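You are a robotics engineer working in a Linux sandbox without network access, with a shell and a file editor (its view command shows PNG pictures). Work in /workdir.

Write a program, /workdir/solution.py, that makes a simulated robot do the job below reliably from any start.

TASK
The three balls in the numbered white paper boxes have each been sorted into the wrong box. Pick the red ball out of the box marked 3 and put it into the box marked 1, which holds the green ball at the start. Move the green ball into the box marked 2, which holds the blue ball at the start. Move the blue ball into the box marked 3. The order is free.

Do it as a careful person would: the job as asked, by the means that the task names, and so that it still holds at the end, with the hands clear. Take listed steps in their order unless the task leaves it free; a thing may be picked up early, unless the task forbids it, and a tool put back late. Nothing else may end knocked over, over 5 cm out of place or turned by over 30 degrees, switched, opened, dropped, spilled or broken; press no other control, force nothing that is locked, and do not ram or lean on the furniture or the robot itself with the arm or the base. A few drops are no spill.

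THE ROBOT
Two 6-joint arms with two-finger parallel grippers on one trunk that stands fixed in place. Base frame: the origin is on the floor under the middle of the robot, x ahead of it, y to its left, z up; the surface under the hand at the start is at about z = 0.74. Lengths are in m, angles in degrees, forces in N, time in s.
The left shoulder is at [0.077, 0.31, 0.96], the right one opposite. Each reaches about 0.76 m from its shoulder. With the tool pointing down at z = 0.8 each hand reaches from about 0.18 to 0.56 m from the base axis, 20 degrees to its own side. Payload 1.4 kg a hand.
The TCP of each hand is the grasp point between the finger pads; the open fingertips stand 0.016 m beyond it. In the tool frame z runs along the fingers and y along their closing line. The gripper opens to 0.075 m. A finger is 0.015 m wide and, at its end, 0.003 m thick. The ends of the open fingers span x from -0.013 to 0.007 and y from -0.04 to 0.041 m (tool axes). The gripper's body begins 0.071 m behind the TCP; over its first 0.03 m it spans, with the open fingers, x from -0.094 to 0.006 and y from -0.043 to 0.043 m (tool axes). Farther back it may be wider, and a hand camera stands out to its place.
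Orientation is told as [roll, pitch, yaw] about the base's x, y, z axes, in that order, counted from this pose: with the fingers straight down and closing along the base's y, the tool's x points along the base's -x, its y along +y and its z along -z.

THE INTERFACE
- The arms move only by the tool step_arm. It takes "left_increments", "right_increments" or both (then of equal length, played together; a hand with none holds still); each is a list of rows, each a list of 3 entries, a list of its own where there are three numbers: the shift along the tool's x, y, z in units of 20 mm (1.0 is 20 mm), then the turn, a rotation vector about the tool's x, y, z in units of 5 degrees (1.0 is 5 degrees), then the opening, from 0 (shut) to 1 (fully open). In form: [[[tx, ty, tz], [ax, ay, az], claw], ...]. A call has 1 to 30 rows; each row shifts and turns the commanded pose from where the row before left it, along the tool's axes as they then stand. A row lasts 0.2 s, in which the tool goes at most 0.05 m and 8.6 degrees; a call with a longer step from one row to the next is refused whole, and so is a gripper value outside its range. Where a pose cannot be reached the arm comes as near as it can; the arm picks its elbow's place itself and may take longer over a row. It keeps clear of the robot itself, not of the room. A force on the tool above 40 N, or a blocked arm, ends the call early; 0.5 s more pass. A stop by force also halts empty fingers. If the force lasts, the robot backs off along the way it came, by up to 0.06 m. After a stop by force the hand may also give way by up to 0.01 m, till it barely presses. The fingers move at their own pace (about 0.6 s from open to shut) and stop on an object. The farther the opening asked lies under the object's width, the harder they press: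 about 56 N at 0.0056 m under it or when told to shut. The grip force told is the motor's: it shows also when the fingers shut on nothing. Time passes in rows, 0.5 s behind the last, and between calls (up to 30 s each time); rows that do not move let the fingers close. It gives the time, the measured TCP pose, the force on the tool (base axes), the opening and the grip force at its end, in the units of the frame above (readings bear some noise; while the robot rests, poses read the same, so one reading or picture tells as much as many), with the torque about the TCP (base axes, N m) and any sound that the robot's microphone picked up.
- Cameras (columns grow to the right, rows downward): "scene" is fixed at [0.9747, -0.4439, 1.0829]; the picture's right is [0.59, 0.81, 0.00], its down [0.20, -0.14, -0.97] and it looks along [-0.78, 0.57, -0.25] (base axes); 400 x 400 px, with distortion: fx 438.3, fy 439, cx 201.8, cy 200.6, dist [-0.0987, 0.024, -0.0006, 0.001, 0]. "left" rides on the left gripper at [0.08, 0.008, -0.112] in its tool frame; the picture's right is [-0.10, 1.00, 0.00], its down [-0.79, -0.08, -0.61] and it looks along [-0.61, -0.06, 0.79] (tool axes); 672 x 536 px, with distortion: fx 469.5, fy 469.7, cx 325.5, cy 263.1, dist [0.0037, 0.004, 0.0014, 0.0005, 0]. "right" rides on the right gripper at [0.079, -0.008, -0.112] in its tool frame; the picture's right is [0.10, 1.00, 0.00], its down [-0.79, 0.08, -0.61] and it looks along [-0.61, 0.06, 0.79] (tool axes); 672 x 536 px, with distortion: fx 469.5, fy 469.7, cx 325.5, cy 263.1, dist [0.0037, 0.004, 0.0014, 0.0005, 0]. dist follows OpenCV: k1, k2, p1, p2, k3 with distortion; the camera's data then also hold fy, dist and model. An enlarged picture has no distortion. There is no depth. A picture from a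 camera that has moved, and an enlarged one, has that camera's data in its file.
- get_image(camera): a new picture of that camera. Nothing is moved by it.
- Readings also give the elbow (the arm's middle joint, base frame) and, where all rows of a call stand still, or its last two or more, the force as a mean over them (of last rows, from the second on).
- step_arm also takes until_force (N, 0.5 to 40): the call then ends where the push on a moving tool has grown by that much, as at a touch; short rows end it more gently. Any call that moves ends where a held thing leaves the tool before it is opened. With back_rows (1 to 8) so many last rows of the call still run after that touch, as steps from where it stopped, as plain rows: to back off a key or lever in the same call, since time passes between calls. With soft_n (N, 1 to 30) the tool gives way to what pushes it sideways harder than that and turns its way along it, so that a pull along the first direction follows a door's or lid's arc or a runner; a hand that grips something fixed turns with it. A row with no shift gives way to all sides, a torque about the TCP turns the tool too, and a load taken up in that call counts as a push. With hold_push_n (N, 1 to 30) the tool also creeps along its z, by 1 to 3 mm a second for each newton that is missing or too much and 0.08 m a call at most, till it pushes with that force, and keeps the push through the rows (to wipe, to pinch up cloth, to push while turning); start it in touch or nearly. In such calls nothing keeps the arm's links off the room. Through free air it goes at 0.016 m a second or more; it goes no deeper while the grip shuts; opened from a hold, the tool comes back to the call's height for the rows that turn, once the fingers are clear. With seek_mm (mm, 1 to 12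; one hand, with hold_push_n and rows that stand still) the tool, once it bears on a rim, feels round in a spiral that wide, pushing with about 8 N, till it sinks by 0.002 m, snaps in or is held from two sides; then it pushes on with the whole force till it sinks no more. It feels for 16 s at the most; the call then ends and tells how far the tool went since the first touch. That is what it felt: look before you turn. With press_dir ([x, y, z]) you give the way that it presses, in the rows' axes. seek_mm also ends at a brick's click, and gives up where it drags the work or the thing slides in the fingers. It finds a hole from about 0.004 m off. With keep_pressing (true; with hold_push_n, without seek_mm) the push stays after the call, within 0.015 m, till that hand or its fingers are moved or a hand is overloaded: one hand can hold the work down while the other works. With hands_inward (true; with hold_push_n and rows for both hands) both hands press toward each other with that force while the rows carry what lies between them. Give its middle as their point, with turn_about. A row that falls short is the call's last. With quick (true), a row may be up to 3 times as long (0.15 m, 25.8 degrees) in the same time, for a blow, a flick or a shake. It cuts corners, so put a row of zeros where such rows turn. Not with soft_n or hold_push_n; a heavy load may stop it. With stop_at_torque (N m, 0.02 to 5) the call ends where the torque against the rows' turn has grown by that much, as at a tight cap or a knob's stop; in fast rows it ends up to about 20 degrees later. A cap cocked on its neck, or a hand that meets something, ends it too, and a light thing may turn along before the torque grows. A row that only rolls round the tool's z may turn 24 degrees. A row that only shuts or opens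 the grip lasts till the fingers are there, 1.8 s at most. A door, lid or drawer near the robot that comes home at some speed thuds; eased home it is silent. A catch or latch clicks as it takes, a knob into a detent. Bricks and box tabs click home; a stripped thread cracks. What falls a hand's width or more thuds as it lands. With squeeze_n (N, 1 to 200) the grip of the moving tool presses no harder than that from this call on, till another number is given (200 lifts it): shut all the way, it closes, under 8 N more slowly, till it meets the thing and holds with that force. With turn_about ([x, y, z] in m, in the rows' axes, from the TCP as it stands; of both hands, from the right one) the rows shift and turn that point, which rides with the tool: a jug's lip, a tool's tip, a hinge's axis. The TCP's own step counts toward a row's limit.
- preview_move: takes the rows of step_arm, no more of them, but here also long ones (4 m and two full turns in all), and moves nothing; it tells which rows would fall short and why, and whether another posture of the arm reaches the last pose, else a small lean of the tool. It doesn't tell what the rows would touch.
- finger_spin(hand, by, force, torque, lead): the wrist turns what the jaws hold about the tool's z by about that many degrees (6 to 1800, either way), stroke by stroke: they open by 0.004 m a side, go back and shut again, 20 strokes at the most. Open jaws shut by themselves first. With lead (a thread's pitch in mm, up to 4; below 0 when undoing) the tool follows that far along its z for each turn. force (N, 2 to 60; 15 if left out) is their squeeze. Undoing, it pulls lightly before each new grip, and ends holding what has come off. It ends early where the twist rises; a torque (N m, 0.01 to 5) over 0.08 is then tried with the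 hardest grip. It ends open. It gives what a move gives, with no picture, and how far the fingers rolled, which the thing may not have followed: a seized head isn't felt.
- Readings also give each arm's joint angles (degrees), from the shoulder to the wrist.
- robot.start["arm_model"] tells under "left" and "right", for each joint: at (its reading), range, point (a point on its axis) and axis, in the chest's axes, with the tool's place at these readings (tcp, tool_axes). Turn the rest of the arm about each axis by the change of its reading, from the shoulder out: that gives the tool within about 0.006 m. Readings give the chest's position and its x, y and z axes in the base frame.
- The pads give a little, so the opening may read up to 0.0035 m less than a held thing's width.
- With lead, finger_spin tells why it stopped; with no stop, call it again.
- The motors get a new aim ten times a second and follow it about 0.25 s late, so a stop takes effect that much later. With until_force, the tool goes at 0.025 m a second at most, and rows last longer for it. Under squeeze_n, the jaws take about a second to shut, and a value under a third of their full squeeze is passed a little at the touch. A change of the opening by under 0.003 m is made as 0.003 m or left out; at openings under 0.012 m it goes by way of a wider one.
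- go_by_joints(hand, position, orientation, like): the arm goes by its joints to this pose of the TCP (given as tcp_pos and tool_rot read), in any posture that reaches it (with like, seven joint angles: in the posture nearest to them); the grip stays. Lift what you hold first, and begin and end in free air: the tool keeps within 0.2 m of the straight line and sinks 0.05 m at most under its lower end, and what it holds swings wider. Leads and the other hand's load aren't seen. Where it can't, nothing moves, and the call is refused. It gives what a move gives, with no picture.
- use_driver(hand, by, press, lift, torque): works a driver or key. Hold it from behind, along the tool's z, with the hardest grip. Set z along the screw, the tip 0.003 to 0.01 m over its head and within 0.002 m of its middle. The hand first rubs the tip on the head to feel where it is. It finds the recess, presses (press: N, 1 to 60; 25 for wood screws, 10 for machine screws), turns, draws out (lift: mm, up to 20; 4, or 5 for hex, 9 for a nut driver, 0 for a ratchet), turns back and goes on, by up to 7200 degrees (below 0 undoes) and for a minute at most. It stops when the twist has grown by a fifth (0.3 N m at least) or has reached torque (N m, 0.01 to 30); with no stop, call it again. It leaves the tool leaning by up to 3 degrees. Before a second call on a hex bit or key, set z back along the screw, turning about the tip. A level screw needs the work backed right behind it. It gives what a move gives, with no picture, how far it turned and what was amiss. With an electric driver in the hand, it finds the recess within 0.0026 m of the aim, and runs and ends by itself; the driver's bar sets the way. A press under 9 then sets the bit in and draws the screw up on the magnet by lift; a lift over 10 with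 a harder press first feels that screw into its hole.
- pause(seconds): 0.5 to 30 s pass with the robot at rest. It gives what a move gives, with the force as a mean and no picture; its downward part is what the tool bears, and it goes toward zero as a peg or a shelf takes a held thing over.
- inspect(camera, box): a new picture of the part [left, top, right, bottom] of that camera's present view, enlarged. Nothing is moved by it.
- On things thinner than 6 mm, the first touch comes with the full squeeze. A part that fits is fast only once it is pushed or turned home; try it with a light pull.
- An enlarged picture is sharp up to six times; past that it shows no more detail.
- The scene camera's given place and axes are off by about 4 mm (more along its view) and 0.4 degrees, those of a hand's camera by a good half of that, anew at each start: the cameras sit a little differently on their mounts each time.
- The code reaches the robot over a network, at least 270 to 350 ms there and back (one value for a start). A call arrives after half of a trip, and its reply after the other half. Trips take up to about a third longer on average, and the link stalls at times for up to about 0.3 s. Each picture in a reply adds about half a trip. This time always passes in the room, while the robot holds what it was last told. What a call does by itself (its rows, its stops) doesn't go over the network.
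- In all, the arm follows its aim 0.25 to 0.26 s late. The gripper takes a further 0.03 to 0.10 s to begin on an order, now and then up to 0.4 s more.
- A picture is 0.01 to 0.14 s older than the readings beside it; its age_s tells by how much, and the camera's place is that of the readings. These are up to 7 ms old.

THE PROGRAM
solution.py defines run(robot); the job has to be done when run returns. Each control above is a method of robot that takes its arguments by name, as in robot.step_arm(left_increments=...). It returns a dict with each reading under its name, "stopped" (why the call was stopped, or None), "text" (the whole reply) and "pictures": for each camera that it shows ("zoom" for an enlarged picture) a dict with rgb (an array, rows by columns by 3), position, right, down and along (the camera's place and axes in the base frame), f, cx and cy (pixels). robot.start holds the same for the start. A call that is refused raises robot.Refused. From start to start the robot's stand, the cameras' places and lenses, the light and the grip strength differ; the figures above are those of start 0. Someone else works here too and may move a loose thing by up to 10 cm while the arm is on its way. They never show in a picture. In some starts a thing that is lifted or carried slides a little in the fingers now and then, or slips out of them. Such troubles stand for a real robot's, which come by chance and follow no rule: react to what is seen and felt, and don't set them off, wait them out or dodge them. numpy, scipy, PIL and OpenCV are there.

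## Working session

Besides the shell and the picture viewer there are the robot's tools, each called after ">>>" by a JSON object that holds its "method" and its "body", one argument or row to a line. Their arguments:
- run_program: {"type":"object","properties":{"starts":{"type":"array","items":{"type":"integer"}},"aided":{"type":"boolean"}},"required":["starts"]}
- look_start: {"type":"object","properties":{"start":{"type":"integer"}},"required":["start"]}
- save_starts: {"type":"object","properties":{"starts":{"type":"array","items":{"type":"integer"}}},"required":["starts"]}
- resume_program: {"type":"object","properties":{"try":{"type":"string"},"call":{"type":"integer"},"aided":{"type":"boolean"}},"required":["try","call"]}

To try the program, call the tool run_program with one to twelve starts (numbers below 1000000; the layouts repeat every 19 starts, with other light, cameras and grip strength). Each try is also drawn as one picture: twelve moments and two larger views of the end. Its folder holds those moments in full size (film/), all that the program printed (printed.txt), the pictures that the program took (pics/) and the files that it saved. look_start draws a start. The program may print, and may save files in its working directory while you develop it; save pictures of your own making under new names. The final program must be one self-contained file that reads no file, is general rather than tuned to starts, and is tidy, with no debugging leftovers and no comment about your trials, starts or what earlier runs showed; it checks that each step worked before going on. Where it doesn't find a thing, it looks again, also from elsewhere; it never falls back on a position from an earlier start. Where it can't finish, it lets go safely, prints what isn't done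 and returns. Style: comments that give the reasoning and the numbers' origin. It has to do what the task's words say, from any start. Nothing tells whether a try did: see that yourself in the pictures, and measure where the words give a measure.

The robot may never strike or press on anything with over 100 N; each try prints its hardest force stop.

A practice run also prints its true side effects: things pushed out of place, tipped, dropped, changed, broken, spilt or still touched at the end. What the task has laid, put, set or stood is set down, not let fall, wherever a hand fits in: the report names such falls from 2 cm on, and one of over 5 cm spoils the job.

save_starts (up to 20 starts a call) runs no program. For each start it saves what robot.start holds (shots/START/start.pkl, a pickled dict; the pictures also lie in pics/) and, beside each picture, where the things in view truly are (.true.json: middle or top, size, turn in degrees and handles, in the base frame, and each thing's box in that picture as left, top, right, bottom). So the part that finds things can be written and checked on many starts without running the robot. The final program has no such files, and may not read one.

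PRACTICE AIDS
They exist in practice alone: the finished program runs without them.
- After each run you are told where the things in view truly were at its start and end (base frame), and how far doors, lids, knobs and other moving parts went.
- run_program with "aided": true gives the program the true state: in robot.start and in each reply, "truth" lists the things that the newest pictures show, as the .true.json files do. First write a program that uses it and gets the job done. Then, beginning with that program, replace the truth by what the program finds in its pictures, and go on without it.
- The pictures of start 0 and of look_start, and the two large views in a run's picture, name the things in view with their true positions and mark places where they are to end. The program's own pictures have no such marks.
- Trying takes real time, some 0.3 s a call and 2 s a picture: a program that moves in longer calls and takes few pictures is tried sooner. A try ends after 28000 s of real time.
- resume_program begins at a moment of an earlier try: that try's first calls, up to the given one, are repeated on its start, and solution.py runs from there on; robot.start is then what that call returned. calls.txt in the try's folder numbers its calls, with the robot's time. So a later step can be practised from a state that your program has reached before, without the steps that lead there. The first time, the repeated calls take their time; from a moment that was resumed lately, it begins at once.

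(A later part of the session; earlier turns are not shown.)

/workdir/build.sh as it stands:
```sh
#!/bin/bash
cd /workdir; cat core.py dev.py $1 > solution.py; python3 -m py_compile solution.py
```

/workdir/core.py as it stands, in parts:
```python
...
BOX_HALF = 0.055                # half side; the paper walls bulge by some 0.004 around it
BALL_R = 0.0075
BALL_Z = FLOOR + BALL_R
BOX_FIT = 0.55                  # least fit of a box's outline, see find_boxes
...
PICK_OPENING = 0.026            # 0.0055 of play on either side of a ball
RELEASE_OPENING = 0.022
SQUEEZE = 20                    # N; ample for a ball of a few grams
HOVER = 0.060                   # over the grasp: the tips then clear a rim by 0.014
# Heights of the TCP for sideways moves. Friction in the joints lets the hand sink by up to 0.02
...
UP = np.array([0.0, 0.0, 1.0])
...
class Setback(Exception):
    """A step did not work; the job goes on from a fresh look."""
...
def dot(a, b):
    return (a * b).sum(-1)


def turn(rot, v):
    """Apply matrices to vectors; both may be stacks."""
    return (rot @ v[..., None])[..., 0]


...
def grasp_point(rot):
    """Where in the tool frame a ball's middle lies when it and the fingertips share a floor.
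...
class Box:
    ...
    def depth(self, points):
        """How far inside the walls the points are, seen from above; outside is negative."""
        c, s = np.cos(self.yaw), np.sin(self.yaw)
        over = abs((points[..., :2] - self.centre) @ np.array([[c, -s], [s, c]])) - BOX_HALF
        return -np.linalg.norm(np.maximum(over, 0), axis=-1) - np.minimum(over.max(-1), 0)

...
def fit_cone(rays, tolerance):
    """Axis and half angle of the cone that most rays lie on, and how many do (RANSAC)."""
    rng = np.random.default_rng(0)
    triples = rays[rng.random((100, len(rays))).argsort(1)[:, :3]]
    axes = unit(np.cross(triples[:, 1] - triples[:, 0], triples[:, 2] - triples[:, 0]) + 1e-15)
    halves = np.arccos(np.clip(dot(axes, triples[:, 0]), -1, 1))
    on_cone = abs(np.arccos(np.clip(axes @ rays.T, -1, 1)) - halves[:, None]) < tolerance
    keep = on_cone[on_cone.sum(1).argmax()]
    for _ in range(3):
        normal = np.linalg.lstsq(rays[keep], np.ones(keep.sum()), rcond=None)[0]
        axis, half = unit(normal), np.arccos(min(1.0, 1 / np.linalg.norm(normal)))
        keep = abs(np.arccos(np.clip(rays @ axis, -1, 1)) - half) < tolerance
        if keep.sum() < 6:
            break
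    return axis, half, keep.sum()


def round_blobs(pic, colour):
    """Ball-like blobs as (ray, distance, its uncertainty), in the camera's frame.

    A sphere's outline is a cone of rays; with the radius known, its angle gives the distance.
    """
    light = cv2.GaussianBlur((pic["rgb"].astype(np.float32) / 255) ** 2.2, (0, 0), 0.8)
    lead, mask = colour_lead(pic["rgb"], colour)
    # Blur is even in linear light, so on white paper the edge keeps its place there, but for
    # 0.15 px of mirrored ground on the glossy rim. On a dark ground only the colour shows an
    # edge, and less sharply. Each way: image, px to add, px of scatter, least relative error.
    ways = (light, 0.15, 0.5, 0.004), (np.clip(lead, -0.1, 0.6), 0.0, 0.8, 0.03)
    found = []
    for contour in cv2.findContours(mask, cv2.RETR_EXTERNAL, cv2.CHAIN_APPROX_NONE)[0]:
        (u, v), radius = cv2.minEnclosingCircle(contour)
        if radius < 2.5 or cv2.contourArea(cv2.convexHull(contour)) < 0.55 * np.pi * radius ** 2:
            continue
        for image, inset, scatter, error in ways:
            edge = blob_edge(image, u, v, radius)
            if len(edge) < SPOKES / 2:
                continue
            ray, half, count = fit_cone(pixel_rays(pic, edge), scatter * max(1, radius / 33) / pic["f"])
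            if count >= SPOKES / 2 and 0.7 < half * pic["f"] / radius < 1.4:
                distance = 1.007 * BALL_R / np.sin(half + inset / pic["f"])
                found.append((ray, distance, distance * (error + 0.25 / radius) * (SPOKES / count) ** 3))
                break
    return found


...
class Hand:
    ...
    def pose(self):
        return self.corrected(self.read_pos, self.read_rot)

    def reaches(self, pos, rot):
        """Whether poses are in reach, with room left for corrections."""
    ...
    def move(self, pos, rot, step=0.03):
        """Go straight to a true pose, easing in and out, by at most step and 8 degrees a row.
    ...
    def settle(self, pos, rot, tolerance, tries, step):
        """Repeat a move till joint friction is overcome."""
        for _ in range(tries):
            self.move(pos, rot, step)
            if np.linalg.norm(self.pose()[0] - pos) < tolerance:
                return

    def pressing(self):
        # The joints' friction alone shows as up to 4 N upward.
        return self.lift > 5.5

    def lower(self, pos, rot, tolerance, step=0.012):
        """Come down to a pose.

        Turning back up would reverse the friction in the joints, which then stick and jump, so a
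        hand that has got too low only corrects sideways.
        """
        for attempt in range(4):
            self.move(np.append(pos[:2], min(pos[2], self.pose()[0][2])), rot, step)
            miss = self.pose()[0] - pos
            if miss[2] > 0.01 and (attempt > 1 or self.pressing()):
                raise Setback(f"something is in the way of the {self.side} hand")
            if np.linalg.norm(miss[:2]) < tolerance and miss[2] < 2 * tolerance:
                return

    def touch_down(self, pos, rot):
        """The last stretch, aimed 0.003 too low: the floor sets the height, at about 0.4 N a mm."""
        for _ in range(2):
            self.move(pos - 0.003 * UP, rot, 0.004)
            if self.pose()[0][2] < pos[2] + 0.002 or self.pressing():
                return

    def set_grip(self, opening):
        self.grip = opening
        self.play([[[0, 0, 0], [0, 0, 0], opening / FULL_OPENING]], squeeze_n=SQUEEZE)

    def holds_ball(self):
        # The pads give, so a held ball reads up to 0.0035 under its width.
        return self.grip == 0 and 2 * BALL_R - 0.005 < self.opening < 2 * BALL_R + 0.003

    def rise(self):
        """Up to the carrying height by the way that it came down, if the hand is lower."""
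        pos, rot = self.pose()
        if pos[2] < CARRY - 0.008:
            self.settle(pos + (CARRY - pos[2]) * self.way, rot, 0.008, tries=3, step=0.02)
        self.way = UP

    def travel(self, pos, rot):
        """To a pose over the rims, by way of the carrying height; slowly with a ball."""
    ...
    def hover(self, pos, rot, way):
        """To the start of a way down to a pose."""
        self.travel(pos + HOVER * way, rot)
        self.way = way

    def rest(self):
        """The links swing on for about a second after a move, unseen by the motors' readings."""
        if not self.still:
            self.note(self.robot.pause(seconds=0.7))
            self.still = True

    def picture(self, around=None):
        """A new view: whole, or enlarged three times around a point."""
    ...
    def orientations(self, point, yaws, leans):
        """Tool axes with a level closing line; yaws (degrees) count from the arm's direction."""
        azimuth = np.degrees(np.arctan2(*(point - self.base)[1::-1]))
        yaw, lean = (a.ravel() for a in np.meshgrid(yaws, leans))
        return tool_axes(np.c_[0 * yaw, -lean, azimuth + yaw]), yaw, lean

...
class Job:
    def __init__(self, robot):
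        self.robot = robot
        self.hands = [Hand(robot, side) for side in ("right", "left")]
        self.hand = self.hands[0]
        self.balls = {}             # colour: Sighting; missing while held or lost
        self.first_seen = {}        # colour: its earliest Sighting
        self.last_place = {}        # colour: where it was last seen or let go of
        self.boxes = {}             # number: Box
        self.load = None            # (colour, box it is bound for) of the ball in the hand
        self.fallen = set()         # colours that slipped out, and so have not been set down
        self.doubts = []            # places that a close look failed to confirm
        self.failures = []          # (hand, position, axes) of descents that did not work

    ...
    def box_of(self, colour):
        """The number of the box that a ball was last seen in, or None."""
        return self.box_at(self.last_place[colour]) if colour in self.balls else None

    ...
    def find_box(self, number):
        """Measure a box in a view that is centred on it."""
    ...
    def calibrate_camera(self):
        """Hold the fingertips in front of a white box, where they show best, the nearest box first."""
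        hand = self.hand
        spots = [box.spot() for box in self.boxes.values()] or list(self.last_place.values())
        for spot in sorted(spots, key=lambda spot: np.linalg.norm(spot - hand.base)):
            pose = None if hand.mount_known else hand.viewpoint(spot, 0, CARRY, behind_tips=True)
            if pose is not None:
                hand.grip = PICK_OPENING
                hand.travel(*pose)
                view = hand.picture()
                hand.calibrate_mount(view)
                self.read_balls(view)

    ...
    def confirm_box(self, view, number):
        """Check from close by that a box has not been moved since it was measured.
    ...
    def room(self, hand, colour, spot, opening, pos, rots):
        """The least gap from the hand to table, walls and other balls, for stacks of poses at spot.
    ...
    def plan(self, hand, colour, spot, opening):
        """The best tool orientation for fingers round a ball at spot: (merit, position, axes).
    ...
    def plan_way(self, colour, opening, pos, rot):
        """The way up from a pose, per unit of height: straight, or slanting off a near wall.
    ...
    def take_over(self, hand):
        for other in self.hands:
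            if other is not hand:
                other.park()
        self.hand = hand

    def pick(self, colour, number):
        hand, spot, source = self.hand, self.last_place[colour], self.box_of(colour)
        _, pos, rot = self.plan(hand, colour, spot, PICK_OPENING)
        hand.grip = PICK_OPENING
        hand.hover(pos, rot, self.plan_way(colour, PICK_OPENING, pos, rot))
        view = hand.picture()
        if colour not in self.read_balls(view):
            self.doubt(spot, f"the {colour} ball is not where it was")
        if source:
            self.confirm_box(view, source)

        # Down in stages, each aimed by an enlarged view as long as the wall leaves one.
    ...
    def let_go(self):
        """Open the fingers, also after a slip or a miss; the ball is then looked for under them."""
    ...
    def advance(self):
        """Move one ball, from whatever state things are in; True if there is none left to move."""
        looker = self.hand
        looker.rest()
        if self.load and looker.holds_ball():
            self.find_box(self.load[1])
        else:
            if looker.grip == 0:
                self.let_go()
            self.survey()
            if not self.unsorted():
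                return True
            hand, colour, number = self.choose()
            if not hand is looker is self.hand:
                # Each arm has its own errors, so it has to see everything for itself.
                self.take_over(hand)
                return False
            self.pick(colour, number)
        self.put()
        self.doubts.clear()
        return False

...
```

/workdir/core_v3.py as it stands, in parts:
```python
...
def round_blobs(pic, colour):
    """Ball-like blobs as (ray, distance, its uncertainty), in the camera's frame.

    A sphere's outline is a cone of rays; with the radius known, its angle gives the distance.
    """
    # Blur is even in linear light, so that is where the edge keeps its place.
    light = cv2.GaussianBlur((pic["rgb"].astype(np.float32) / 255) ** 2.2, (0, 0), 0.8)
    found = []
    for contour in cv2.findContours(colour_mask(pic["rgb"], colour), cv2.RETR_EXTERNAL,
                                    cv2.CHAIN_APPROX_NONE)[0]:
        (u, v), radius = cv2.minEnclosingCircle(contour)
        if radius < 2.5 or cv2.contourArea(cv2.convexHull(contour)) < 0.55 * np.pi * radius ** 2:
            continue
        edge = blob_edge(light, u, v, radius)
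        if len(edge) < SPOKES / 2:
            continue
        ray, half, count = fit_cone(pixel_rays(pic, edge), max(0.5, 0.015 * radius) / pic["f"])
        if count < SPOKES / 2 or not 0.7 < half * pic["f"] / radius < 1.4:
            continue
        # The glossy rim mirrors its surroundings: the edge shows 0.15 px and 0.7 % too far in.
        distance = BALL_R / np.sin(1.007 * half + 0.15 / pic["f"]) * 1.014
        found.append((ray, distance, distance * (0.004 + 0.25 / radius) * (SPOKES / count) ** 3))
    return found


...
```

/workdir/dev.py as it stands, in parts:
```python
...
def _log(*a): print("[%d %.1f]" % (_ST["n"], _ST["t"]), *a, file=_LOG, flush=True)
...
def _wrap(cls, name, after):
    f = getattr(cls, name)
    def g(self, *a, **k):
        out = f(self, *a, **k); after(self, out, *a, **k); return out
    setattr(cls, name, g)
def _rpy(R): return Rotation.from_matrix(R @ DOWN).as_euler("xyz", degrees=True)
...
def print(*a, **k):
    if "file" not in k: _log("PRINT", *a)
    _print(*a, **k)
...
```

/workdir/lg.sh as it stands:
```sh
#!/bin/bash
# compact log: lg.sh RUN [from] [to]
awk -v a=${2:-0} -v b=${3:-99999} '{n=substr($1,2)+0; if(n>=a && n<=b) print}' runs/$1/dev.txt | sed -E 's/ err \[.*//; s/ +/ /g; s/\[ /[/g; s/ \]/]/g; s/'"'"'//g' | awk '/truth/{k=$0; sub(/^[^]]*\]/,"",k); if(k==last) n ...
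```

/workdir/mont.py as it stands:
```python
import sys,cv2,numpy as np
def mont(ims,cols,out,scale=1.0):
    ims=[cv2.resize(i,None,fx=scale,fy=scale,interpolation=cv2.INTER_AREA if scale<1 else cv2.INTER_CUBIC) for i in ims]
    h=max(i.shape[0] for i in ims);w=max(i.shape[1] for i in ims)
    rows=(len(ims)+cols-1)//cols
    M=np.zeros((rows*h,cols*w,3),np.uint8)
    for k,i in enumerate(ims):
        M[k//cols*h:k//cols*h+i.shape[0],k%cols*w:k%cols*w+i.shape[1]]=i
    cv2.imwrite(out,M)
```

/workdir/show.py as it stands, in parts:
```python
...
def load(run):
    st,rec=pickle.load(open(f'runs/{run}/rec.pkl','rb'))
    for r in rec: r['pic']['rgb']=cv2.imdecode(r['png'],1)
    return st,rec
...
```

```bash
cd /workdir && ./lg.sh 016_start6 191 214; python3 show.py 016_start6 3 0.5 197 203 209 2>&1 | tail -3; cat show.py
```

```text
[191 294.4] truth b(516,-106,748) p(523,-166,763)+0 b(456,-126,748) p(383,-86,764)+0 b(520,5,749) p(522,7,764)+0
[191 294.4] balls g[450. -131.1 752.8][451.2 -130.4]~17.7
[191 294.4] CHOOSE right (green, 2)
[191 294.4] WAY [0. 40. 100.]
[192 299.8] move r [449.1 -108.4 844.] [-0. -10. 43.4] miss [1. -0.1 0.7] F [-5.8, -1.7, 0.5] w 25.9
[193 301.2] move r [449.1 -108.4 819.] [-0. -10. 43.4] miss [5.2 2.1 4.] F [-1.3, -1.6, 2.0] w 25.9
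[194 302.3] move r [449.1 -108.4 819.] [-0. -10. 43.4] miss [-2.4 -0.4 -4.] F [-8.0, -4.4, 1.1] w 25.9
[196 303.8] balls g[456.1 -126.4 738.9][451.6 -129.7]~9.5
[197 303.8] truth p(523,-166,763)+0 b(456,-126,748) p(383,-86,764)+0 b(520,5,749) p(522,7,764)+0
[197 303.8] balls g[451.5 -129.6 749.9][451.7 -129.4]~3.9
[198 306.6] move r [449.5 -120.3 787.] [-0. -10. 43.4] miss [13.2 9.3 14.4] F [1.3, 1.8, 4.4] w 25.9
[199 308.1] move r [449.5 -120.3 787.] [-0. -10. 43.4] miss [-6.7 -3.6 -6.8] F [-2.2, 0.5, 2.2] w 25.9
[200 309.1] move r [449.5 -120.3 780.2] [-0. -10. 43.4] miss [-6.1 -3.4 -0.1] F [-0.4, 0.6, 2.1] w 25.6
[201 310.2] move r [449.5 -120.3 780.1] [-0. -10. 43.4] miss [-6. -2.3 -0.4] F [-7.4, -3.2, 4.4] w 25.6
[203 311.7] truth p(525,-174,763)+3 b(460,-127,748) p(417,-89,796)-2 b(520,5,749) p(522,7,764)+0
[203 311.7] balls 
[204 313.5] move r [449.5 -127.5 769.] [-0. -10. 43.4] miss [-3.2 6.1 8.9] F [-2.7, 0.8, 7.5] w 25.6
[205 314.8] move r [449.5 -127.5 769.] [-0. -10. 43.4] miss [-2.4 6.5 8.4] F [1.5, 4.0, 12.4] w 25.2
[206 316.0] move r [449.5 -127.5 769.] [-0. -10. 43.4] miss [-1.9 6.7 8.6] F [-0.7, 5.3, 14.4] w 24.8
[207 317.2] move r [449.5 -127.5 769.] [-0. -10. 43.4] miss [-1.2 6.3 8.1] F [-3.6, 5.0, 17.1] w 24.8
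[209 318.8] truth p(525,-174,763)+3 b(460,-127,748) p(417,-91,796)+6 b(520,5,749) p(522,7,764)+0
[209 318.8] balls 
[210 322.2] move r [449.5 -131.5 756.] [-0. -10. 43.4] miss [0.7 9.7 20.3] F [-5.7, 5.5, 24.9] w 24.5
[211 324.4] grip 0.0 w 0.0 f 23.9 pos [490.9 -139.1 776.7] F [-3.2, 1.1, 21.0]
[211 324.4] PRINT Setback: the fingers missed the green ball
[213 327.2] grip 0.022 w 22.0 f 0.0 pos [497.9 -140. 776.] F [-2.4, 1.1, 19.2]
[214 329.2] move r [497.9 -112.8 844.] [-8.7 -16.1 46.2] miss [-22.5 -16.7 -58.6] F [-5.7, -3.3, 0.9] w 22.0
import pickle,sys,numpy as np,cv2
from mont import mont
def load(run):
    st,rec=pickle.load(open(f'runs/{run}/rec.pkl','rb'))
    for r in rec: r['pic']['rgb']=cv2.imdecode(r['png'],1)
    return st,rec
if __name__=='__main__':
    st,rec=load(sys.argv[1]);ns=[int(a) for a in sys.argv[4:]];ims=[]
    for r in rec:
        if r['n'] in ns or not ns:
            i=r['pic']['rgb'][:,:,::-1].copy();cv2.putText(i,str(r['n']),(5,45),0,1.6,(0,255,255),3);ims.append(i)
    mont(ims,int(sys.argv[2]),'/tmp/a.png',float(sys.argv[3]))
```

View /tmp/a.png

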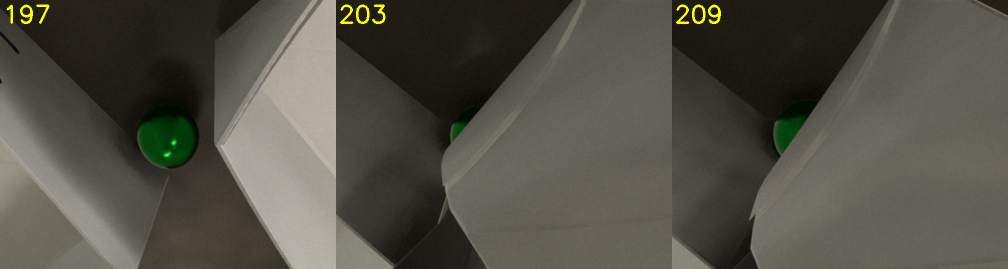

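```bash
cd /workdir && cat > an20.py <<'EOF'
import re,glob,numpy as np,sys
rows=[];gr=[]
for f in sorted(sum([glob.glob(f"runs/{p}*/dev.txt") for p in sys.argv[1:]],[])):
    for l in open(f):
        m=re.match(r"\[(\d+) .*?\] move \w \[(.*?)\] \[(.*?)\] miss \[(.*?)\] F \[(.*?)\]",l)
        if m:
            p=np.array(m[2].split(),float);mi=np.array(m[4].split(),float);F=np.array(m[5].split(","),float)
            rows.append((f.split("/")[1],int(m[1]),p[2],mi[2],F[2]))
        m=re.match(r"\[(\d+) .*?\] grip .*pos \[(.*?)\] F \[(.*?)\]",l)
        if m:
            z=float(m[2].split()[2]);F=float(m[3].split(",")[2])
            if z<790: gr.append((z,F,f.split("/")[1],m[1]))
lo=[r for r in rows if 763<r[2]<835]
print(len(lo),"Fz pct",np.percentile([r[4] for r in lo],[50,90,99,100]))
for r in sorted(lo,key=lambda r:-r[4])[:16]: print(r)
print("grip z",np.percentile([g[0] for g in gr],[0,5,50,95,100]),"F",np.percentile([g[1] for g in gr],[0,5,50,95,100]))
for g in sorted(gr)[-8:]: print(g)
EOF
python3 an20.py 009 010 011 012 013 016
```

```text
1323 Fz pct [ 1.6  2.5  3.3 17.1]
('016_start6', 207, np.float64(769.0), np.float64(8.1), np.float64(17.1))
('016_start6', 206, np.float64(769.0), np.float64(8.6), np.float64(14.4))
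('016_start6', 205, np.float64(769.0), np.float64(8.4), np.float64(12.4))
('016_start6', 204, np.float64(769.0), np.float64(8.9), np.float64(7.5))
('016_start6', 198, np.float64(787.0), np.float64(14.4), np.float64(4.4))
('016_start6', 201, np.float64(780.1), np.float64(-0.4), np.float64(4.4))
('009_start14', 105, np.float64(770.0), np.float64(1.7), np.float64(4.0))
('011_start4', 34, np.float64(819.4), np.float64(10.7), np.float64(4.0))
('013_start7', 130, np.float64(768.6), np.float64(1.7), np.float64(4.0))
('016_start7', 114, np.float64(819.1), np.float64(1.5), np.float64(4.0))
('012_start11', 101, np.float64(819.0), np.float64(0.5), np.float64(3.7))
('011_start7', 77, np.float64(770.6), np.float64(0.8), np.float64(3.4))
('012_start13', 79, np.float64(769.4), np.float64(-1.6), np.float64(3.4))
('010_start24', 140, np.float64(770.1), np.float64(0.7), np.float64(3.3))
('011_start0', 60, np.float64(769.1), np.float64(-1.5), np.float64(3.3))
('011_start3', 121, np.float64(769.4), np.float64(1.5), np.float64(3.3))
grip z [757.1 758.8 760.3 762.6 776.7] F [-1.1    0.2    2.7    5.095 21.   ]
(763.4, -0.1, '013_start5', '46')
(763.4, 8.1, '016_start6', '312')
(763.7, -0.1, '016_start5', '155')
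(764.0, 0.5, '010_start24', '103')
(764.1, 2.4, '011_start7', '174')
(765.8, -0.5, '009_start13', '47')
(776.0, 19.2, '016_start6', '213')
(776.7, 21.0, '016_start6', '211')
```

```bash
cd /workdir && python3 - <<'EOF'
s=open("core.py").read()
def rep(a,b,n=1):
    global s
    assert s.count(a)==n,(a,s.count(a))
    s=s.replace(a,b)
rep('''            if miss[2] > 0.01 and (attempt > 1 or self.pressing()):
''','''            if (miss[2] > 0 and self.pressing()) or (miss[2] > 0.01 and attempt > 1):
''')
rep('''        for _ in range(2):
            self.move(pos - 0.003 * UP, rot, 0.004)
            if self.pose()[0][2] < pos[2] + 0.002 or self.pressing():
                return
''','''        for _ in range(3):
            self.move(pos - 0.003 * UP, rot, 0.004)
            if self.pose()[0][2] < pos[2] + 0.002 or self.pressing():
                break
        if self.pose()[0][2] > pos[2] + 0.008:
            raise Setback(f"the {self.side} hand has not reached the floor")
''')
rep('''        self.doubts = [] ''','''        self.slid = set()           # numbers of boxes that were slid aside
        self.doubts = [] ''')
rep('''    def pick(self, colour, number):
        hand, spot, source = self.hand, self.last_place[colour], self.box_of(colour)
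        _, pos, rot = self.plan(hand, colour, spot, PICK_OPENING)
''','''    def slide_box(self, number, ball):
        """Slide a box so that its wall draws 0.02 away from a ball, well within the 0.05 allowed.

        A ball inside rolls and so stays behind. The shut fingers push from within and low down,
        which can't tip the box; they start 0.015 short of the wall and 0.01 over the floor.
        """
        hand, box = self.hand, self.boxes[number]
        self.slid.add(number)
        normals = [np.array([np.cos(a), np.sin(a), 0]) for a in box.yaw + np.arange(4) * np.pi / 2]
        away = max(normals, key=lambda normal: dot(normal, ball - box.spot())) * np.sign(box.depth(ball))
        starts = [box.spot() + (BOX_HALF - 0.02) * away + aside * np.cross(UP, away) for aside in (0, 0.02, -0.02)]
        plans = [self.plan(hand, None, start, SHUT_OPENING) for start in starts]
        usable = [(pos, rot) for merit, pos, rot in plans if merit > 0]
        if usable:
            pos, rot = usable[0]
            hand.grip = SHUT_OPENING
            hand.hover(pos, rot, self.plan_way(None, SHUT_OPENING, pos, rot))
            self.confirm_box(hand.picture(), number)
            for height in (0.030, 0.010):
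                hand.lower(pos + height * hand.way, rot, 0.004)
            hand.settle(pos + 0.010 * UP + 0.032 * away, rot, 0.006, tries=2, step=0.006)
            hand.rise()

    def pick(self, colour, number):
        hand, spot, source = self.hand, self.last_place[colour], self.box_of(colour)
        _, pos, rot = self.plan(hand, colour, spot, PICK_OPENING)
        nearest = max(self.boxes, key=lambda n: self.boxes[n].depth(spot))
        if self.room(hand, colour, spot, PICK_OPENING, pos[None], rot[None])[0] < -0.004:
            # In a corner or between two boxes the fingers' slant would bear on a rim and tip it.
            if abs(self.boxes[nearest].depth(spot)) < 0.025 and nearest not in self.slid:
                self.slide_box(nearest, spot)
                raise Setback(f"the {colour} ball lay too near to a wall")
''')
rep('''RELEASE_OPENING = 0.022
''','''RELEASE_OPENING = 0.022
SHUT_OPENING = 0.004            # to push with; short of a grip
''')
open("core.py","w").write(s)
EOF
cat > x6.py <<'EOF'

# ---- the first ball is let go over a corner of a box or a gap between boxes
_N = {"n": 0}
_put = Job.put
def _stray_put(self):
    if _N["n"] >= 1: return _put(self)
    _N["n"] += 1
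    hand, colour = self.hand, self.load[0]
    rng = np.random.default_rng(int(self.robot.start["pictures"]["right"]["rgb"][::50, ::50].sum()) + 7)
    B = self.boxes
    for _ in range(100):
        if rng.random() < 0.4:
            t = (B[2].spot() + B[rng.choice([1, 3])].spot()) / 2 + np.append(rng.normal(0, [0.001, 0.012]), 0)
        else:
            t = B[rng.integers(1, 4)].spot() + np.append(rng.choice([-0.043, 0.043], 2), 0)
        rots, yaw, lean = hand.orientations(t, np.arange(-60, 61, 10), np.arange(0, 45, 5))
        pos = t - turn(rots, grasp_point(rots)) + 0.052 * UP
        ok = hand.reaches(pos, rots) & hand.reaches(pos + 0.035 * UP, rots)
        if ok.any(): break
    k = np.where(ok, lean + abs(yaw) / 3, 999).argmin()
    _log("STRAY", colour, t * 1e3)
    hand.travel(pos[k] + 0.008 * UP, rots[k]); hand.lower(pos[k], rots[k], 0.002); hand.rest()
    hand.set_grip(0.03); hand.set_grip(0.0)
    raise Setback("test drop")
Job.put = _stray_put
_wrap(Job, "plan_way", lambda j, o, c, op, pos, rot: _log("WAY", o * 100, "room", 1e3 * j.room(j.hand, c, pos + rot @ grasp_point(rot), op, pos[None], rot[None]), _rpy(rot)))
_wrap(Job, "slide_box", lambda j, o, *a: _log("SLID", a))
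EOF
./build.sh x6.py
```

```text
(no output)
```

>>> {"method": "run_program", "body": {
  "starts": [0,1,2,3,4,5,6,7],
  "aided": true
}}

```text
start 0: the program ran to its end; ended at 440 s after 272 calls; force stops 0; side effects: none; picture: runs/017_start0/film.png
truly, at the start (base frame, m): ball middle [0.52, 0.06, 0.749], turned -90.0 degrees; paper box middle [0.522, -0.116, 0.763], turned -90.0 degrees; ball middle [0.52, -0.12, 0.749], turned -90.0 degrees; paper box middle [0.382, -0.035, 0.764], turned -90.0 degrees; ball middle [0.38, -0.03, 0.749], turned -90.0 degrees; paper box middle [0.523, 0.055, 0.764], turned -90.0 degrees; plastic bag middle [0.634, -0.374, 0.886]; insulating tape roll middle [0.663, -0.202, 0.749], turned -90.0 degrees; whiteboard marker middle [0.692, -0.271, 0.749], turned -76.0 degrees
truly, at the end (base frame, m): ball middle [0.519, -0.123, 0.749], turned -55.0 degrees; paper box middle [0.523, -0.117, 0.763], turned -90.0 degrees; ball middle [0.353, -0.029, 0.749], turned -88.0 degrees; paper box middle [0.354, -0.035, 0.764], turned -87.0 degrees; ball middle [0.559, 0.075, 0.749], turned -91.0 degrees; paper box middle [0.549, 0.065, 0.764], turned -101.0 degrees; plastic bag middle [0.634, -0.374, 0.886]; five-hole strut middle [0.646, -0.525, 0.826], turned 10.0 degrees
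truly, parts that move: escape key slides from 0 (shut) to 3 (open) mm: -0 at the start, -0 to -0 on the way, -0 at the end; caps lock key slides from 0 (shut) to 3 (open) mm: -0 at the start, -0 to -0 on the way, -0 at the end; tab key slides from 0 (shut) to 3 (open) mm: -0 at the start, -0 to -0 on the way, -0 at the end; grave key slides from 0 (shut) to 3 (open) mm: -0 at the start, -0 to -0 on the way, -0 at the end; control key slides from 0 (shut) to 3 (open) mm: -0 at the start, -0 to -0 on the way, -0 at the end
Setback: test drop
Setback: the green ball lay too near to a wall
Setback: the green ball is not where it was
Setback: the green ball lay too near to a wall
Done: each ball was seen in its box.

start 1: the program ran to its end; ended at 523 s after 329 calls; force stops 0; side effects: none; picture: runs/017_start1/film.png
truly, at the start (base frame, m): ball middle [0.57, 0.06, 0.749], turned -90.0 degrees; paper box middle [0.572, -0.116, 0.763], turned -90.0 degrees; ball middle [0.57, -0.12, 0.749], turned -90.0 degrees; paper box middle [0.432, -0.035, 0.764], turned -90.0 degrees; ball middle [0.43, -0.03, 0.749], turned -90.0 degrees; paper box middle [0.573, 0.055, 0.764], turned -90.0 degrees; pen button middle [0.654, 0.147, 0.745], slid to -0.0 (shut 0.0, open 0.006); large gear wheel middle [0.672, -0.335, 0.825], turned -90.0 degrees
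truly, at the end (base frame, m): ball middle [0.575, -0.126, 0.749], turned -105.0 degrees; paper box middle [0.573, -0.116, 0.763], turned -90.0 degrees; ball middle [0.434, -0.036, 0.749], turned 21.0 degrees; paper box middle [0.42, -0.036, 0.764], turned -82.0 degrees; ball middle [0.484, 0.035, 0.749], turned 20.0 degrees; paper box middle [0.533, 0.037, 0.764], turned -102.0 degrees
truly, parts that move: pen button slides from 0 (shut) to 6 (open) mm: -0 at the start, -0 to -0 on the way, -0 at the end
Setback: test drop
Setback: box 3 is not where it was
Done: each ball was seen in its box.

start 2: the program ran to its end; ended at 295 s after 194 calls; force stops 0; side effects: none; picture: runs/017_start2/film.png
truly, at the start (base frame, m): ball middle [0.52, 0.01, 0.749], turned -90.0 degrees; paper box middle [0.522, -0.166, 0.763], turned -90.0 degrees; ball middle [0.52, -0.17, 0.749], turned -90.0 degrees; paper box middle [0.382, -0.085, 0.764], turned -90.0 degrees; ball middle [0.38, -0.08, 0.749], turned -90.0 degrees; paper box middle [0.523, 0.005, 0.764], turned -90.0 degrees; large gear wheel middle [0.622, -0.385, 0.825], turned -90.0 degrees; plastic bag middle [0.634, -0.424, 0.886]; insulating tape roll middle [0.663, -0.252, 0.749], turned -90.0 degrees; whiteboard marker middle [0.692, -0.321, 0.749], turned -76.0 degrees
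truly, at the end (base frame, m): ball middle [0.517, -0.17, 0.749], turned -78.0 degrees; paper box middle [0.522, -0.165, 0.763], turned -90.0 degrees; ball middle [0.38, -0.084, 0.749], turned 149.0 degrees; paper box middle [0.383, -0.085, 0.764], turned -90.0 degrees; ball middle [0.523, 0.009, 0.749], turned -86.0 degrees; paper box middle [0.524, 0.006, 0.764], turned -90.0 degrees; large gear wheel middle [0.622, -0.385, 0.825], turned -90.0 degrees; plastic bag middle [0.634, -0.424, 0.886]; insulating tape roll middle [0.663, -0.252, 0.749], turned -90.0 degrees
truly, parts that move: pen button slides from 0 (shut) to 6 (open) mm: -0 at the start, -0 to -0 on the way, -0 at the end; control key slides from 0 (shut) to 3 (open) mm: -0 at the start, -0 to -0 on the way, -0 at the end; shift key slides from 0 (shut) to 3 (open) mm: -0 at the start, -0 to -0 on the way, -0 at the end
Setback: test drop
Setback: box 2 is not where it was
Done: each ball was seen in its box.

start 3: the program ran to its end; ended at 342 s after 215 calls; force stops 0; side effects: none; picture: runs/017_start3/film.png
truly, at the start (base frame, m): ball middle [0.47, 0.06, 0.749], turned -90.0 degrees; paper box middle [0.472, -0.116, 0.763], turned -90.0 degrees; ball middle [0.47, -0.12, 0.749], turned -90.0 degrees; paper box middle [0.332, -0.035, 0.764], turned -90.0 degrees; ball middle [0.33, -0.03, 0.749], turned -90.0 degrees; paper box middle [0.473, 0.055, 0.764], turned -90.0 degrees; plastic bag middle [0.584, -0.374, 0.886]; insulating tape roll middle [0.613, -0.202, 0.749], turned -90.0 degrees; pen button middle [0.554, 0.147, 0.745], slid to -0.0 (shut 0.0, open 0.006); whiteboard marker middle [0.642, -0.271, 0.749], turned -76.0 degrees; ballpoint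 pen middle [0.609, 0.163, 0.745], turned 108.0 degrees; marker cap middle [0.696, -0.259, 0.748], turned -76.0 degrees
truly, at the end (base frame, m): ball middle [0.491, -0.113, 0.749], turned -109.0 degrees; paper box middle [0.493, -0.114, 0.763], turned -91.0 degrees; ball middle [0.33, -0.03, 0.749], turned -66.0 degrees; paper box middle [0.33, -0.033, 0.764], turned -90.0 degrees; ball middle [0.469, 0.06, 0.749], turned -66.0 degrees; paper box middle [0.473, 0.055, 0.764], turned -90.0 degrees; plastic bag middle [0.584, -0.374, 0.886]; five-hole strut middle [0.595, -0.509, 0.826], turned 7.0 degrees; five-hole strut middle [0.596, -0.525, 0.826], turned 10.0 degrees; pen button middle [0.554, 0.147, 0.745], slid to -0.0 (shut 0.0, open 0.006); insulating tape roll middle [0.613, -0.202, 0.749], turned -90.0 degrees; whiteboard marker middle [0.642, -0.271, 0.749], turned -76.0 degrees; ballpoint pen middle [0.609, 0.163, 0.745], turned 108.0 degrees; sorting tray middle [0.677, -0.478, 0.84], turned -86.0 degrees
truly, parts that move: pen button slides from 0 (shut) to 6 (open) mm: -0 at the start, -0 to -0 on the way, -0 at the end; control key slides from 0 (shut) to 3 (open) mm: -0 at the start, -0 to -0 on the way, -0 at the end; shift key slides from 0 (shut) to 3 (open) mm: -0 at the start, -0 to -0 on the way, -0 at the end; function key slides from 0 (shut) to 3 (open) mm: -0 at the start, -0 to -0 on the way, -0 at the end; escape key slides from 0 (shut) to 3 (open) mm: -0 at the start, -0 to -0 on the way, -0 at the end
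Setback: test drop
Setback: the green ball lay too near to a wall
Done: each ball was seen in its box.

start 4: the program ran to its end; ended at 326 s after 209 calls; force stops 0; side effects: none; picture: runs/017_start4/film.png
truly, at the start (base frame, m): ball middle [0.52, 0.06, 0.749], turned -90.0 degrees; paper box middle [0.522, -0.116, 0.763], turned -90.0 degrees; ball middle [0.52, -0.12, 0.749], turned -90.0 degrees; paper box middle [0.382, -0.035, 0.764], turned -90.0 degrees; ball middle [0.38, -0.03, 0.749], turned -90.0 degrees; paper box middle [0.523, 0.055, 0.764], turned -90.0 degrees
truly, at the end (base frame, m): ball middle [0.495, -0.169, 0.749], turned -44.0 degrees; paper box middle [0.49, -0.122, 0.763], turned -82.0 degrees; ball middle [0.38, -0.034, 0.749], turned -96.0 degrees; paper box middle [0.378, -0.035, 0.764], turned -93.0 degrees; ball middle [0.523, 0.052, 0.749], turned -84.0 degrees; paper box middle [0.523, 0.056, 0.764], turned -90.0 degrees; plastic bag middle [0.634, -0.374, 0.886]; five-hole strut middle [0.646, -0.525, 0.826], turned 10.0 degrees
truly, parts that move: pen button slides from 0 (shut) to 6 (open) mm: -0 at the start, -0 to -0 on the way, -0 at the end; control key slides from 0 (shut) to 3 (open) mm: -0 at the start, -0 to -0 on the way, -0 at the end; function key slides from 0 (shut) to 3 (open) mm: -0 at the start, -0 to -0 on the way, -0 at the end; shift key slides from 0 (shut) to 3 (open) mm: -0 at the start, -0 to -0 on the way, -0 at the end; tab key slides from 0 (shut) to 3 (open) mm: -0 at the start, -0 to -0 on the way, -0 at the end
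Setback: test drop
Setback: the green ball lay too near to a wall
Done: each ball was seen in its box.

start 5: the program ran to its end; ended at 338 s after 210 calls; force stops 0; side effects: none; picture: runs/017_start5/film.png
truly, at the start (base frame, m): ball middle [0.57, 0.06, 0.749], turned -90.0 degrees; paper box middle [0.572, -0.116, 0.763], turned -90.0 degrees; ball middle [0.57, -0.12, 0.749], turned -90.0 degrees; paper box middle [0.432, -0.035, 0.764], turned -90.0 degrees; ball middle [0.43, -0.03, 0.749], turned -90.0 degrees; paper box middle [0.573, 0.055, 0.764], turned -90.0 degrees; plastic bag middle [0.684, -0.374, 0.886]; insulating tape roll middle [0.713, -0.203, 0.749], turned -90.0 degrees
truly, at the end (base frame, m): ball middle [0.572, -0.115, 0.749], turned -102.0 degrees; paper box middle [0.573, -0.116, 0.763], turned -90.0 degrees; ball middle [0.427, -0.065, 0.749], turned -70.0 degrees; paper box middle [0.429, -0.07, 0.764], turned -87.0 degrees; ball middle [0.592, 0.07, 0.749], turned -78.0 degrees; paper box middle [0.573, 0.055, 0.764], turned -90.0 degrees; plastic bag middle [0.684, -0.374, 0.886]
truly, parts that move: pen button slides from 0 (shut) to 6 (open) mm: -0 at the start, -0 to -0 on the way, -0 at the end; control key slides from 0 (shut) to 3 (open) mm: -0 at the start, -0 to -0 on the way, -0 at the end; shift key slides from 0 (shut) to 3 (open) mm: -0 at the start, -0 to -0 on the way, -0 at the end; function key slides from 0 (shut) to 3 (open) mm: -0 at the start, -0 to -0 on the way, -0 at the end; letter z key slides from 0 (shut) to 3 (open) mm: -0 at the start, -0 to -0 on the way, -0 at the end; caps lock key slides from 0 (shut) to 3 (open) mm: -0 at the start, -0 to -0 on the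 way, -0 at the end
Setback: test drop
Setback: the green ball lay too near to a wall
Done: each ball was seen in its box.

start 6: the program ran to its end; ended at 339 s after 220 calls; force stops 0; side effects: none; picture: runs/017_start6/film.png
truly, at the start (base frame, m): ball middle [0.52, 0.01, 0.749], turned -90.0 degrees; paper box middle [0.522, -0.166, 0.763], turned -90.0 degrees; ball middle [0.52, -0.17, 0.749], turned -90.0 degrees; paper box middle [0.382, -0.085, 0.764], turned -90.0 degrees; ball middle [0.38, -0.08, 0.749], turned -90.0 degrees; paper box middle [0.523, 0.005, 0.764], turned -90.0 degrees; large gear wheel middle [0.622, -0.385, 0.825], turned -90.0 degrees; plastic bag middle [0.634, -0.424, 0.886]; insulating tape roll middle [0.663, -0.252, 0.749], turned -90.0 degrees; whiteboard marker middle [0.692, -0.321, 0.749], turned -76.0 degrees
truly, at the end (base frame, m): ball middle [0.518, -0.17, 0.749], turned -70.0 degrees; paper box middle [0.522, -0.166, 0.763], turned -90.0 degrees; ball middle [0.385, -0.112, 0.749], turned -30.0 degrees; paper box middle [0.383, -0.114, 0.764], turned -91.0 degrees; ball middle [0.524, 0.008, 0.749], turned -95.0 degrees; paper box middle [0.523, 0.006, 0.764], turned -90.0 degrees; large gear wheel middle [0.622, -0.385, 0.825], turned -90.0 degrees; plastic bag middle [0.634, -0.424, 0.886]; insulating tape roll middle [0.663, -0.252, 0.749], turned -90.0 degrees
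truly, parts that move: control key slides from 0 (shut) to 3 (open) mm: -0 at the start, -0 to -0 on the way, -0 at the end; pen button slides from 0 (shut) to 6 (open) mm: -0 at the start, -0 to -0 on the way, -0 at the end; shift key slides from 0 (shut) to 3 (open) mm: -0 at the start, -0 to -0 on the way, -0 at the end
Setback: test drop
Setback: the green ball lay too near to a wall
Done: each ball was seen in its box.

start 7: the program ran to its end; ended at 279 s after 175 calls; force stops 0; side effects: none; picture: runs/017_start7/film.png
truly, at the start (base frame, m): ball middle [0.47, 0.06, 0.749], turned -90.0 degrees; paper box middle [0.472, -0.116, 0.763], turned -90.0 degrees; ball middle [0.47, -0.12, 0.749], turned -90.0 degrees; paper box middle [0.332, -0.035, 0.764], turned -90.0 degrees; ball middle [0.33, -0.03, 0.749], turned -90.0 degrees; paper box middle [0.473, 0.055, 0.764], turned -90.0 degrees; plastic bag middle [0.584, -0.374, 0.886]; insulating tape roll middle [0.613, -0.202, 0.749], turned -90.0 degrees; whiteboard marker middle [0.642, -0.271, 0.749], turned -76.0 degrees
truly, at the end (base frame, m): ball middle [0.473, -0.119, 0.749], turned -108.0 degrees; paper box middle [0.473, -0.116, 0.763], turned -90.0 degrees; ball middle [0.33, -0.03, 0.749], turned -26.0 degrees; paper box middle [0.334, -0.025, 0.764], turned -90.0 degrees; ball middle [0.471, 0.059, 0.749], turned -68.0 degrees; paper box middle [0.473, 0.055, 0.764], turned -90.0 degrees; plastic bag middle [0.584, -0.374, 0.886]; five-hole strut middle [0.595, -0.509, 0.826], turned 7.0 degrees; five-hole strut middle [0.596, -0.525, 0.826], turned 10.0 degrees; whiteboard marker middle [0.642, -0.271, 0.749], turned -76.0 degrees; insulating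 tape roll middle [0.613, -0.202, 0.749], turned -90.0 degrees; sorting tray middle [0.677, -0.478, 0.84], turned -86.0 degrees
truly, parts that move: control key slides from 0 (shut) to 3 (open) mm: -0 at the start, -0 to -0 on the way, -0 at the end; pen button slides from 0 (shut) to 6 (open) mm: -0 at the start, -0 to -0 on the way, -0 at the end; escape key slides from 0 (shut) to 3 (open) mm: -0 at the start, -0 to -0 on the way, -0 at the end; grave key slides from 0 (shut) to 3 (open) mm: -0 at the start, -0 to -0 on the way, -0 at the end
Setback: test drop
Done: each ball was seen in its box.
```

```bash
cd /workdir && for r in 017_start1 017_start0; do echo == $r; ./lg.sh $r | grep -E "CHOOSE|grip|STOP|PRINT|SLID|STRAY|WAY|truth" | awk '/truth/{n=0; k=""; for(i=3;i<=NF;i++) if($i ~ /^p/) k=k" "$i; if(k==last) next; last=k} {print}' | cut -c1-150; done
```

```text
== 017_start1
[1 0.0] truth b(570,60,749) p(572,-116,763)+0 b(570,-120,749) p(432,-35,764)+0 b(430,-30,749) p(573,55,764)+0
[19 23.6] CHOOSE right (green, 2)
[19 23.6] WAY [0. 0. 100.] room [11.9] [0. -16. 9.8]
[33 49.3] grip 0.0 w 14.0 f 17.5 pos [563.4 -120.2 759.3] F [5.7, 2.4, 3.0]
[35 52.8] STRAY green [526. 21.5 749.5]
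[41 62.3] grip 0.03 w 30.0 f 0.0 pos [522.1 20.2 811.2] F [-3.6, -3.5, -0.2]
[42 64.9] grip 0.0 w 0.0 f 0.0 pos [521.7 20.1 808.8] F [-0.5, -0.8, 0.7]
[42 64.9] PRINT Setback: test drop
[44 67.6] grip 0.022 w 22.0 f 0.1 pos [521.6 20.2 808.7] F [-0.3, -0.1, 0.4]
[133 210.8] CHOOSE left (red, 1)
[158 248.5] CHOOSE left (red, 1)
[158 248.5] WAY [0. 0. 100.] room [12.] [0. -20. -6.7]
[174 276.3] grip 0.0 w 14.0 f 17.3 pos [566. 43.1 760.1] F [3.9, -2.5, 2.7]
[176 279.7] WAY [0. 0. 100.] room [0.8] [0. -44. -31.]
[181 287.9] truth b(572,-124,808) p(572,-116,763)+0 b(529,20,749) p(432,-35,764)+0 b(430,-30,749) p(571,57,764)+0
[185 294.5] grip 0.022 w 22.0 f 0.1 pos [564.1 -140.8 760.2] F [-2.1, 1.9, 2.4]
[191 303.1] truth b(575,-126,749) p(573,-116,763)+0 b(529,20,749) p(432,-35,764)+0 b(430,-30,749) p(571,57,764)+0
[206 325.6] CHOOSE left (blue, 3)
[206 325.6] WAY [0. 0. 100.] room [12.] [0. -10. -73.8]
[219 348.3] grip 0.0 w 14.0 f 17.5 pos [422.1 -44.2 760.9] F [-4.9, 4.1, 1.8]
[221 351.7] WAY [0. 0. 100.] room [12.] [0. -20. -16.7]
[226 359.4] truth b(575,-126,749) p(573,-116,763)+0 b(529,20,749) p(433,-35,764)+0 b(564,61,810) p(571,57,764)+0
[230 366.0] grip 0.022 w 21.7 f 0.1 pos [561.7 48.7 759.7] F [3.6, -2.2, 2.3]
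[236 374.4] truth b(575,-126,749) p(573,-116,763)+0 b(529,20,749) p(433,-35,764)+0 b(565,62,749) p(571,56,764)+0
[252 398.5] CHOOSE left (green, 2)
[252 398.5] WAY [10. 17.3 100.] room [10.5] [0. -42. -90.2]
[256 406.0] PRINT Setback: box 3 is not where it was
[276 437.1] CHOOSE left (green, 2)
[276 437.1] WAY [10. 17.3 100.] room [-10.] [0. -26. -102.4]
[284 448.9] truth b(575,-126,749) p(573,-116,763)+0 b(518,20,749) p(433,-35,764)+0 b(517,61,749) p(564,55,769)-1
[288 453.5] truth b(575,-126,749) p(573,-116,763)+0 b(509,12,751) p(433,-35,764)+0 b(508,56,750) p(549,51,780)+0
[292 461.9] grip 0.0 w 13.8 f 17.3 pos [504.4 -2.4 765.6] F [-4.6, 4.6, 6.1]
[294 465.6] WAY [0. 0. 100.] room [12.] [-0. -12. -23.7]
[299 473.8] truth b(575,-126,749) p(573,-116,763)+0 b(434,-35,805) p(420,-36,764)+8 b(484,35,749) p(533,37,764)-12
[303 480.8] grip 0.022 w 22.0 f 0.1 pos [422.9 -47.1 763.8] F [0.3, -1.5, 2.0]
[329 523.2] PRINT Done: each ball was seen in its box.
== 017_start0
[1 0.0] truth b(520,60,749) p(522,-116,763)+0 b(520,-120,749) p(382,-35,764)+0 b(380,-30,749) p(523,55,764)+0
[18 22.3] CHOOSE right (green, 2)
[18 22.3] WAY [0. 0. 100.] room [12.] [0. -10. 21.4]
[32 50.1] grip 0.0 w 13.8 f 16.9 pos [518. -123.6 760.6] F [10.0, 4.0, 4.3]
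[34 54.0] STRAY green [451.4 8.7 749.5]
[40 64.4] grip 0.03 w 29.8 f 0.1 pos [447.7 5.2 807.2] F [-1.4, -0.9, 0.7]
[41 67.1] grip 0.0 w 0.0 f 0.2 pos [447.6 5.3 807.] F [-2.2, -1.8, -0.1]
[41 67.1] PRINT Setback: test drop
[43 70.1] grip 0.022 w 22.1 f 0.1 pos [447.5 5.3 806.9] F [-1.2, -2.8, -0.1]
[48 77.2] truth b(520,60,749) p(523,-117,763)+0 b(453,7,748) p(382,-35,764)+0 b(380,-30,749) p(523,55,764)+0
[64 102.9] CHOOSE right (red, 1)
[64 102.9] WAY [0. 0. 100.] room [10.] [0. -36. -2.]
[78 130.7] grip 0.0 w 13.8 f 16.8 pos [513. 64.2 761.2] F [0.3, 0.4, 2.2]
[80 134.4] WAY [0. 0. 100.] room [12.] [0. -10. 21.]
[85 142.3] truth b(521,-122,811) p(523,-117,763)+0 b(453,7,748) p(382,-35,764)+0 p(524,56,764)+0
[89 149.8] grip 0.022 w 21.8 f 0.0 pos [518.4 -124. 760.] F [-6.4, -2.5, 3.6]
[107 175.3] CHOOSE right (blue, 3)
[107 175.3] WAY [0. 0. 100.] room [12.] [-0. -10. 9.9]
[121 199.3] grip 0.0 w 14.1 f 16.7 pos [373. -30.7 760.5] F [-1.8, -2.4, 4.0]
[123 202.9] WAY [0. 0. 100.] room [12.] [0. -34. 28.2]
[128 211.4] truth b(519,-123,749) p(523,-117,763)+0 b(453,7,748) p(382,-37,764)+0 b(531,67,807) p(524,56,764)+0
[132 219.0] grip 0.022 w 21.8 f 0.0 pos [523.6 65.5 760.8] F [-3.5, -2.8, 2.8]
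[138 228.4] truth b(519,-123,749) p(523,-117,763)+0 b(453,7,748) p(382,-37,764)+0 b(534,70,749) p(525,58,764)+0
[150 244.9] CHOOSE right (green, 2)
[150 244.9] WAY [-17.3 10. 100.] room [4.9] [0. -44. 47.6]
[162 268.4] SLID (3, array([0.5, 0. , 0.7]))
[162 268.4] PRINT Setback: the green ball lay too near to a wall
[166 274.3] truth b(519,-123,749) p(523,-117,763)+0 b(453,7,748) p(382,-37,764)+0 b(559,75,749) p(549,65,764)-11
[178 290.4] CHOOSE right (green, 2)
[178 290.4] WAY [20. -34.6 100.] room [2.5] [-0. -10. 7.7]
[182 298.2] PRINT Setback: the green ball is not where it was
[199 322.6] CHOOSE right (green, 2)
[199 322.6] WAY [20. 0. 100.] room [10.] [0. 2. 3.3]
[210 343.2] SLID (2, array([0.5, 0. , 0.7]))
[210 343.2] PRINT Setback: the green ball lay too near to a wall
[214 348.8] truth b(519,-123,749) p(523,-117,763)+0 b(453,7,748) p(353,-35,764)+3 b(559,75,749) p(549,65,764)-11
[230 369.8] CHOOSE right (green, 2)
[230 369.8] WAY [0. 0. 100.] room [10.7] [-0. -10. 38.]
[244 393.4] grip 0.0 w 14.1 f 16.0 pos [444.6 3.4 759.6] F [0.2, 0.1, 1.6]
[246 396.9] WAY [0. 0. 100.] room [12.] [0. -10. 22.8]
[255 411.4] grip 0.022 w 21.8 f 0.1 pos [346.4 -33. 761.4] F [-1.5, -1.3, 3.4]
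[261 420.3] truth b(519,-123,749) p(523,-117,763)+0 b(353,-29,749) p(354,-35,764)+3 p(549,65,764)-11
[272 440.0] PRINT Done: each ball was seen in its box.
```

```bash
cd /workdir && python3 - <<'EOF'
s=open("core.py").read()
def rep(a,b,n=1):
    global s
    assert s.count(a)==n,(a,s.count(a))
    s=s.replace(a,b)
a=s.index("    def slide_box(self")
b=s.index("        hand.grip = PICK_OPENING\n        hand.hover")
s=s[:a]+'''    def make_room(self, colour):
        """Slide a box so that its wall draws away from a ball that is wedged in; True if it did.

        In a corner or between two boxes the fingers' slant would bear on a rim and tip the box.
        A ball inside rolls, and so stays behind. The shut fingers push from within and low down,
        by about 0.02 and once along each side at most, which is well within the 0.05 allowed.
        """
        hand, spot = self.hand, self.last_place[colour]
        _, pos, rot = self.plan(hand, colour, spot, PICK_OPENING)
        number, box = max(self.boxes.items(), key=lambda item: item[1].depth(spot))
        normals = np.array([[np.cos(a), np.sin(a), 0] for a in box.yaw + np.arange(4) * np.pi / 2])
        wall = (normals @ (spot - box.spot())).argmax()
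        # The outline's 0.004 of bulge is all the overlap that can be passed without a push.
        wedged = self.room(hand, colour, spot, PICK_OPENING, pos[None], rot[None])[0] < -0.004
        if not wedged or abs(box.depth(spot)) > 0.025 or (number, wall % 2) in self.slid:
            return False
        away = normals[wall] if box.depth(spot) > 0 else -normals[wall]
        for aside in (0.0, 0.02, -0.02):                # off the middle only if a ball lies there
            start = box.spot() + (BOX_HALF - 0.02) * away + aside * np.cross(UP, away)
            merit, pos, rot = self.plan(hand, None, start, SHUT_OPENING)
            if merit > 0:
                break
        else:
            return False
        hand.grip = SHUT_OPENING
        hand.hover(pos, rot, self.plan_way(None, SHUT_OPENING, pos, rot))
        self.confirm_box(hand.picture(), number)
        self.slid.add((number, wall % 2))
        for height in (0.030, 0.010):
            hand.lower(pos + height * hand.way, rot, 0.004)
        hand.settle(pos + 0.010 * UP + 0.028 * away, rot, 0.006, tries=2, step=0.006)
        hand.rise()
        return True

    def pick(self, colour, number):
        hand, spot, source = self.hand, self.last_place[colour], self.box_of(colour)
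        _, pos, rot = self.plan(hand, colour, spot, PICK_OPENING)
'''+s[b:]
rep("# numbers of boxes that were slid aside","# (box, 0 or 1): it has been slid along that side")
rep('''        looker = self.hand
        looker.rest()
        if self.load and looker.holds_ball():
            self.find_box(self.load[1])
        else:
            if looker.grip == 0:
                self.let_go()
''','''        before = self.hand
        before.rest()
        if self.load and before.holds_ball():
            self.find_box(self.load[1])
        else:
            if before.grip == 0:
                self.let_go()
''')
rep('''            if not hand is looker is self.hand:
                # Each arm has its own errors, so it has to see everything for itself.
                self.take_over(hand)
                return False
''','''            if hand is not before or hand is not self.hand:
                # Each arm has its own errors, so it has to make a whole survey for itself.
                self.take_over(hand)
                return False
            if self.make_room(colour):
                return False
''')
rep("distance = 1.007 * BALL_R / np.sin","distance = BALL_R / np.sin")
rep("BALL_R = 0.0075\n","BALL_R = 0.00755\n")
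open("core.py","w").write(s)
EOF
sed -i '/slide_box/d' x6.py; echo '_wrap(Job, "make_room", lambda j, o, *a: o and _log("SLID", a))' >> x6.py; sed -i 's/sum()) + 7)/sum()) + 7)/' x6.py; ./build.sh x6.py; awk 'length>120{print FILENAME": "FNR}' core.py; python3 -m pyflakes core.py 2>&1 | head
```

```text
python3.13: No module named pyflakes
```

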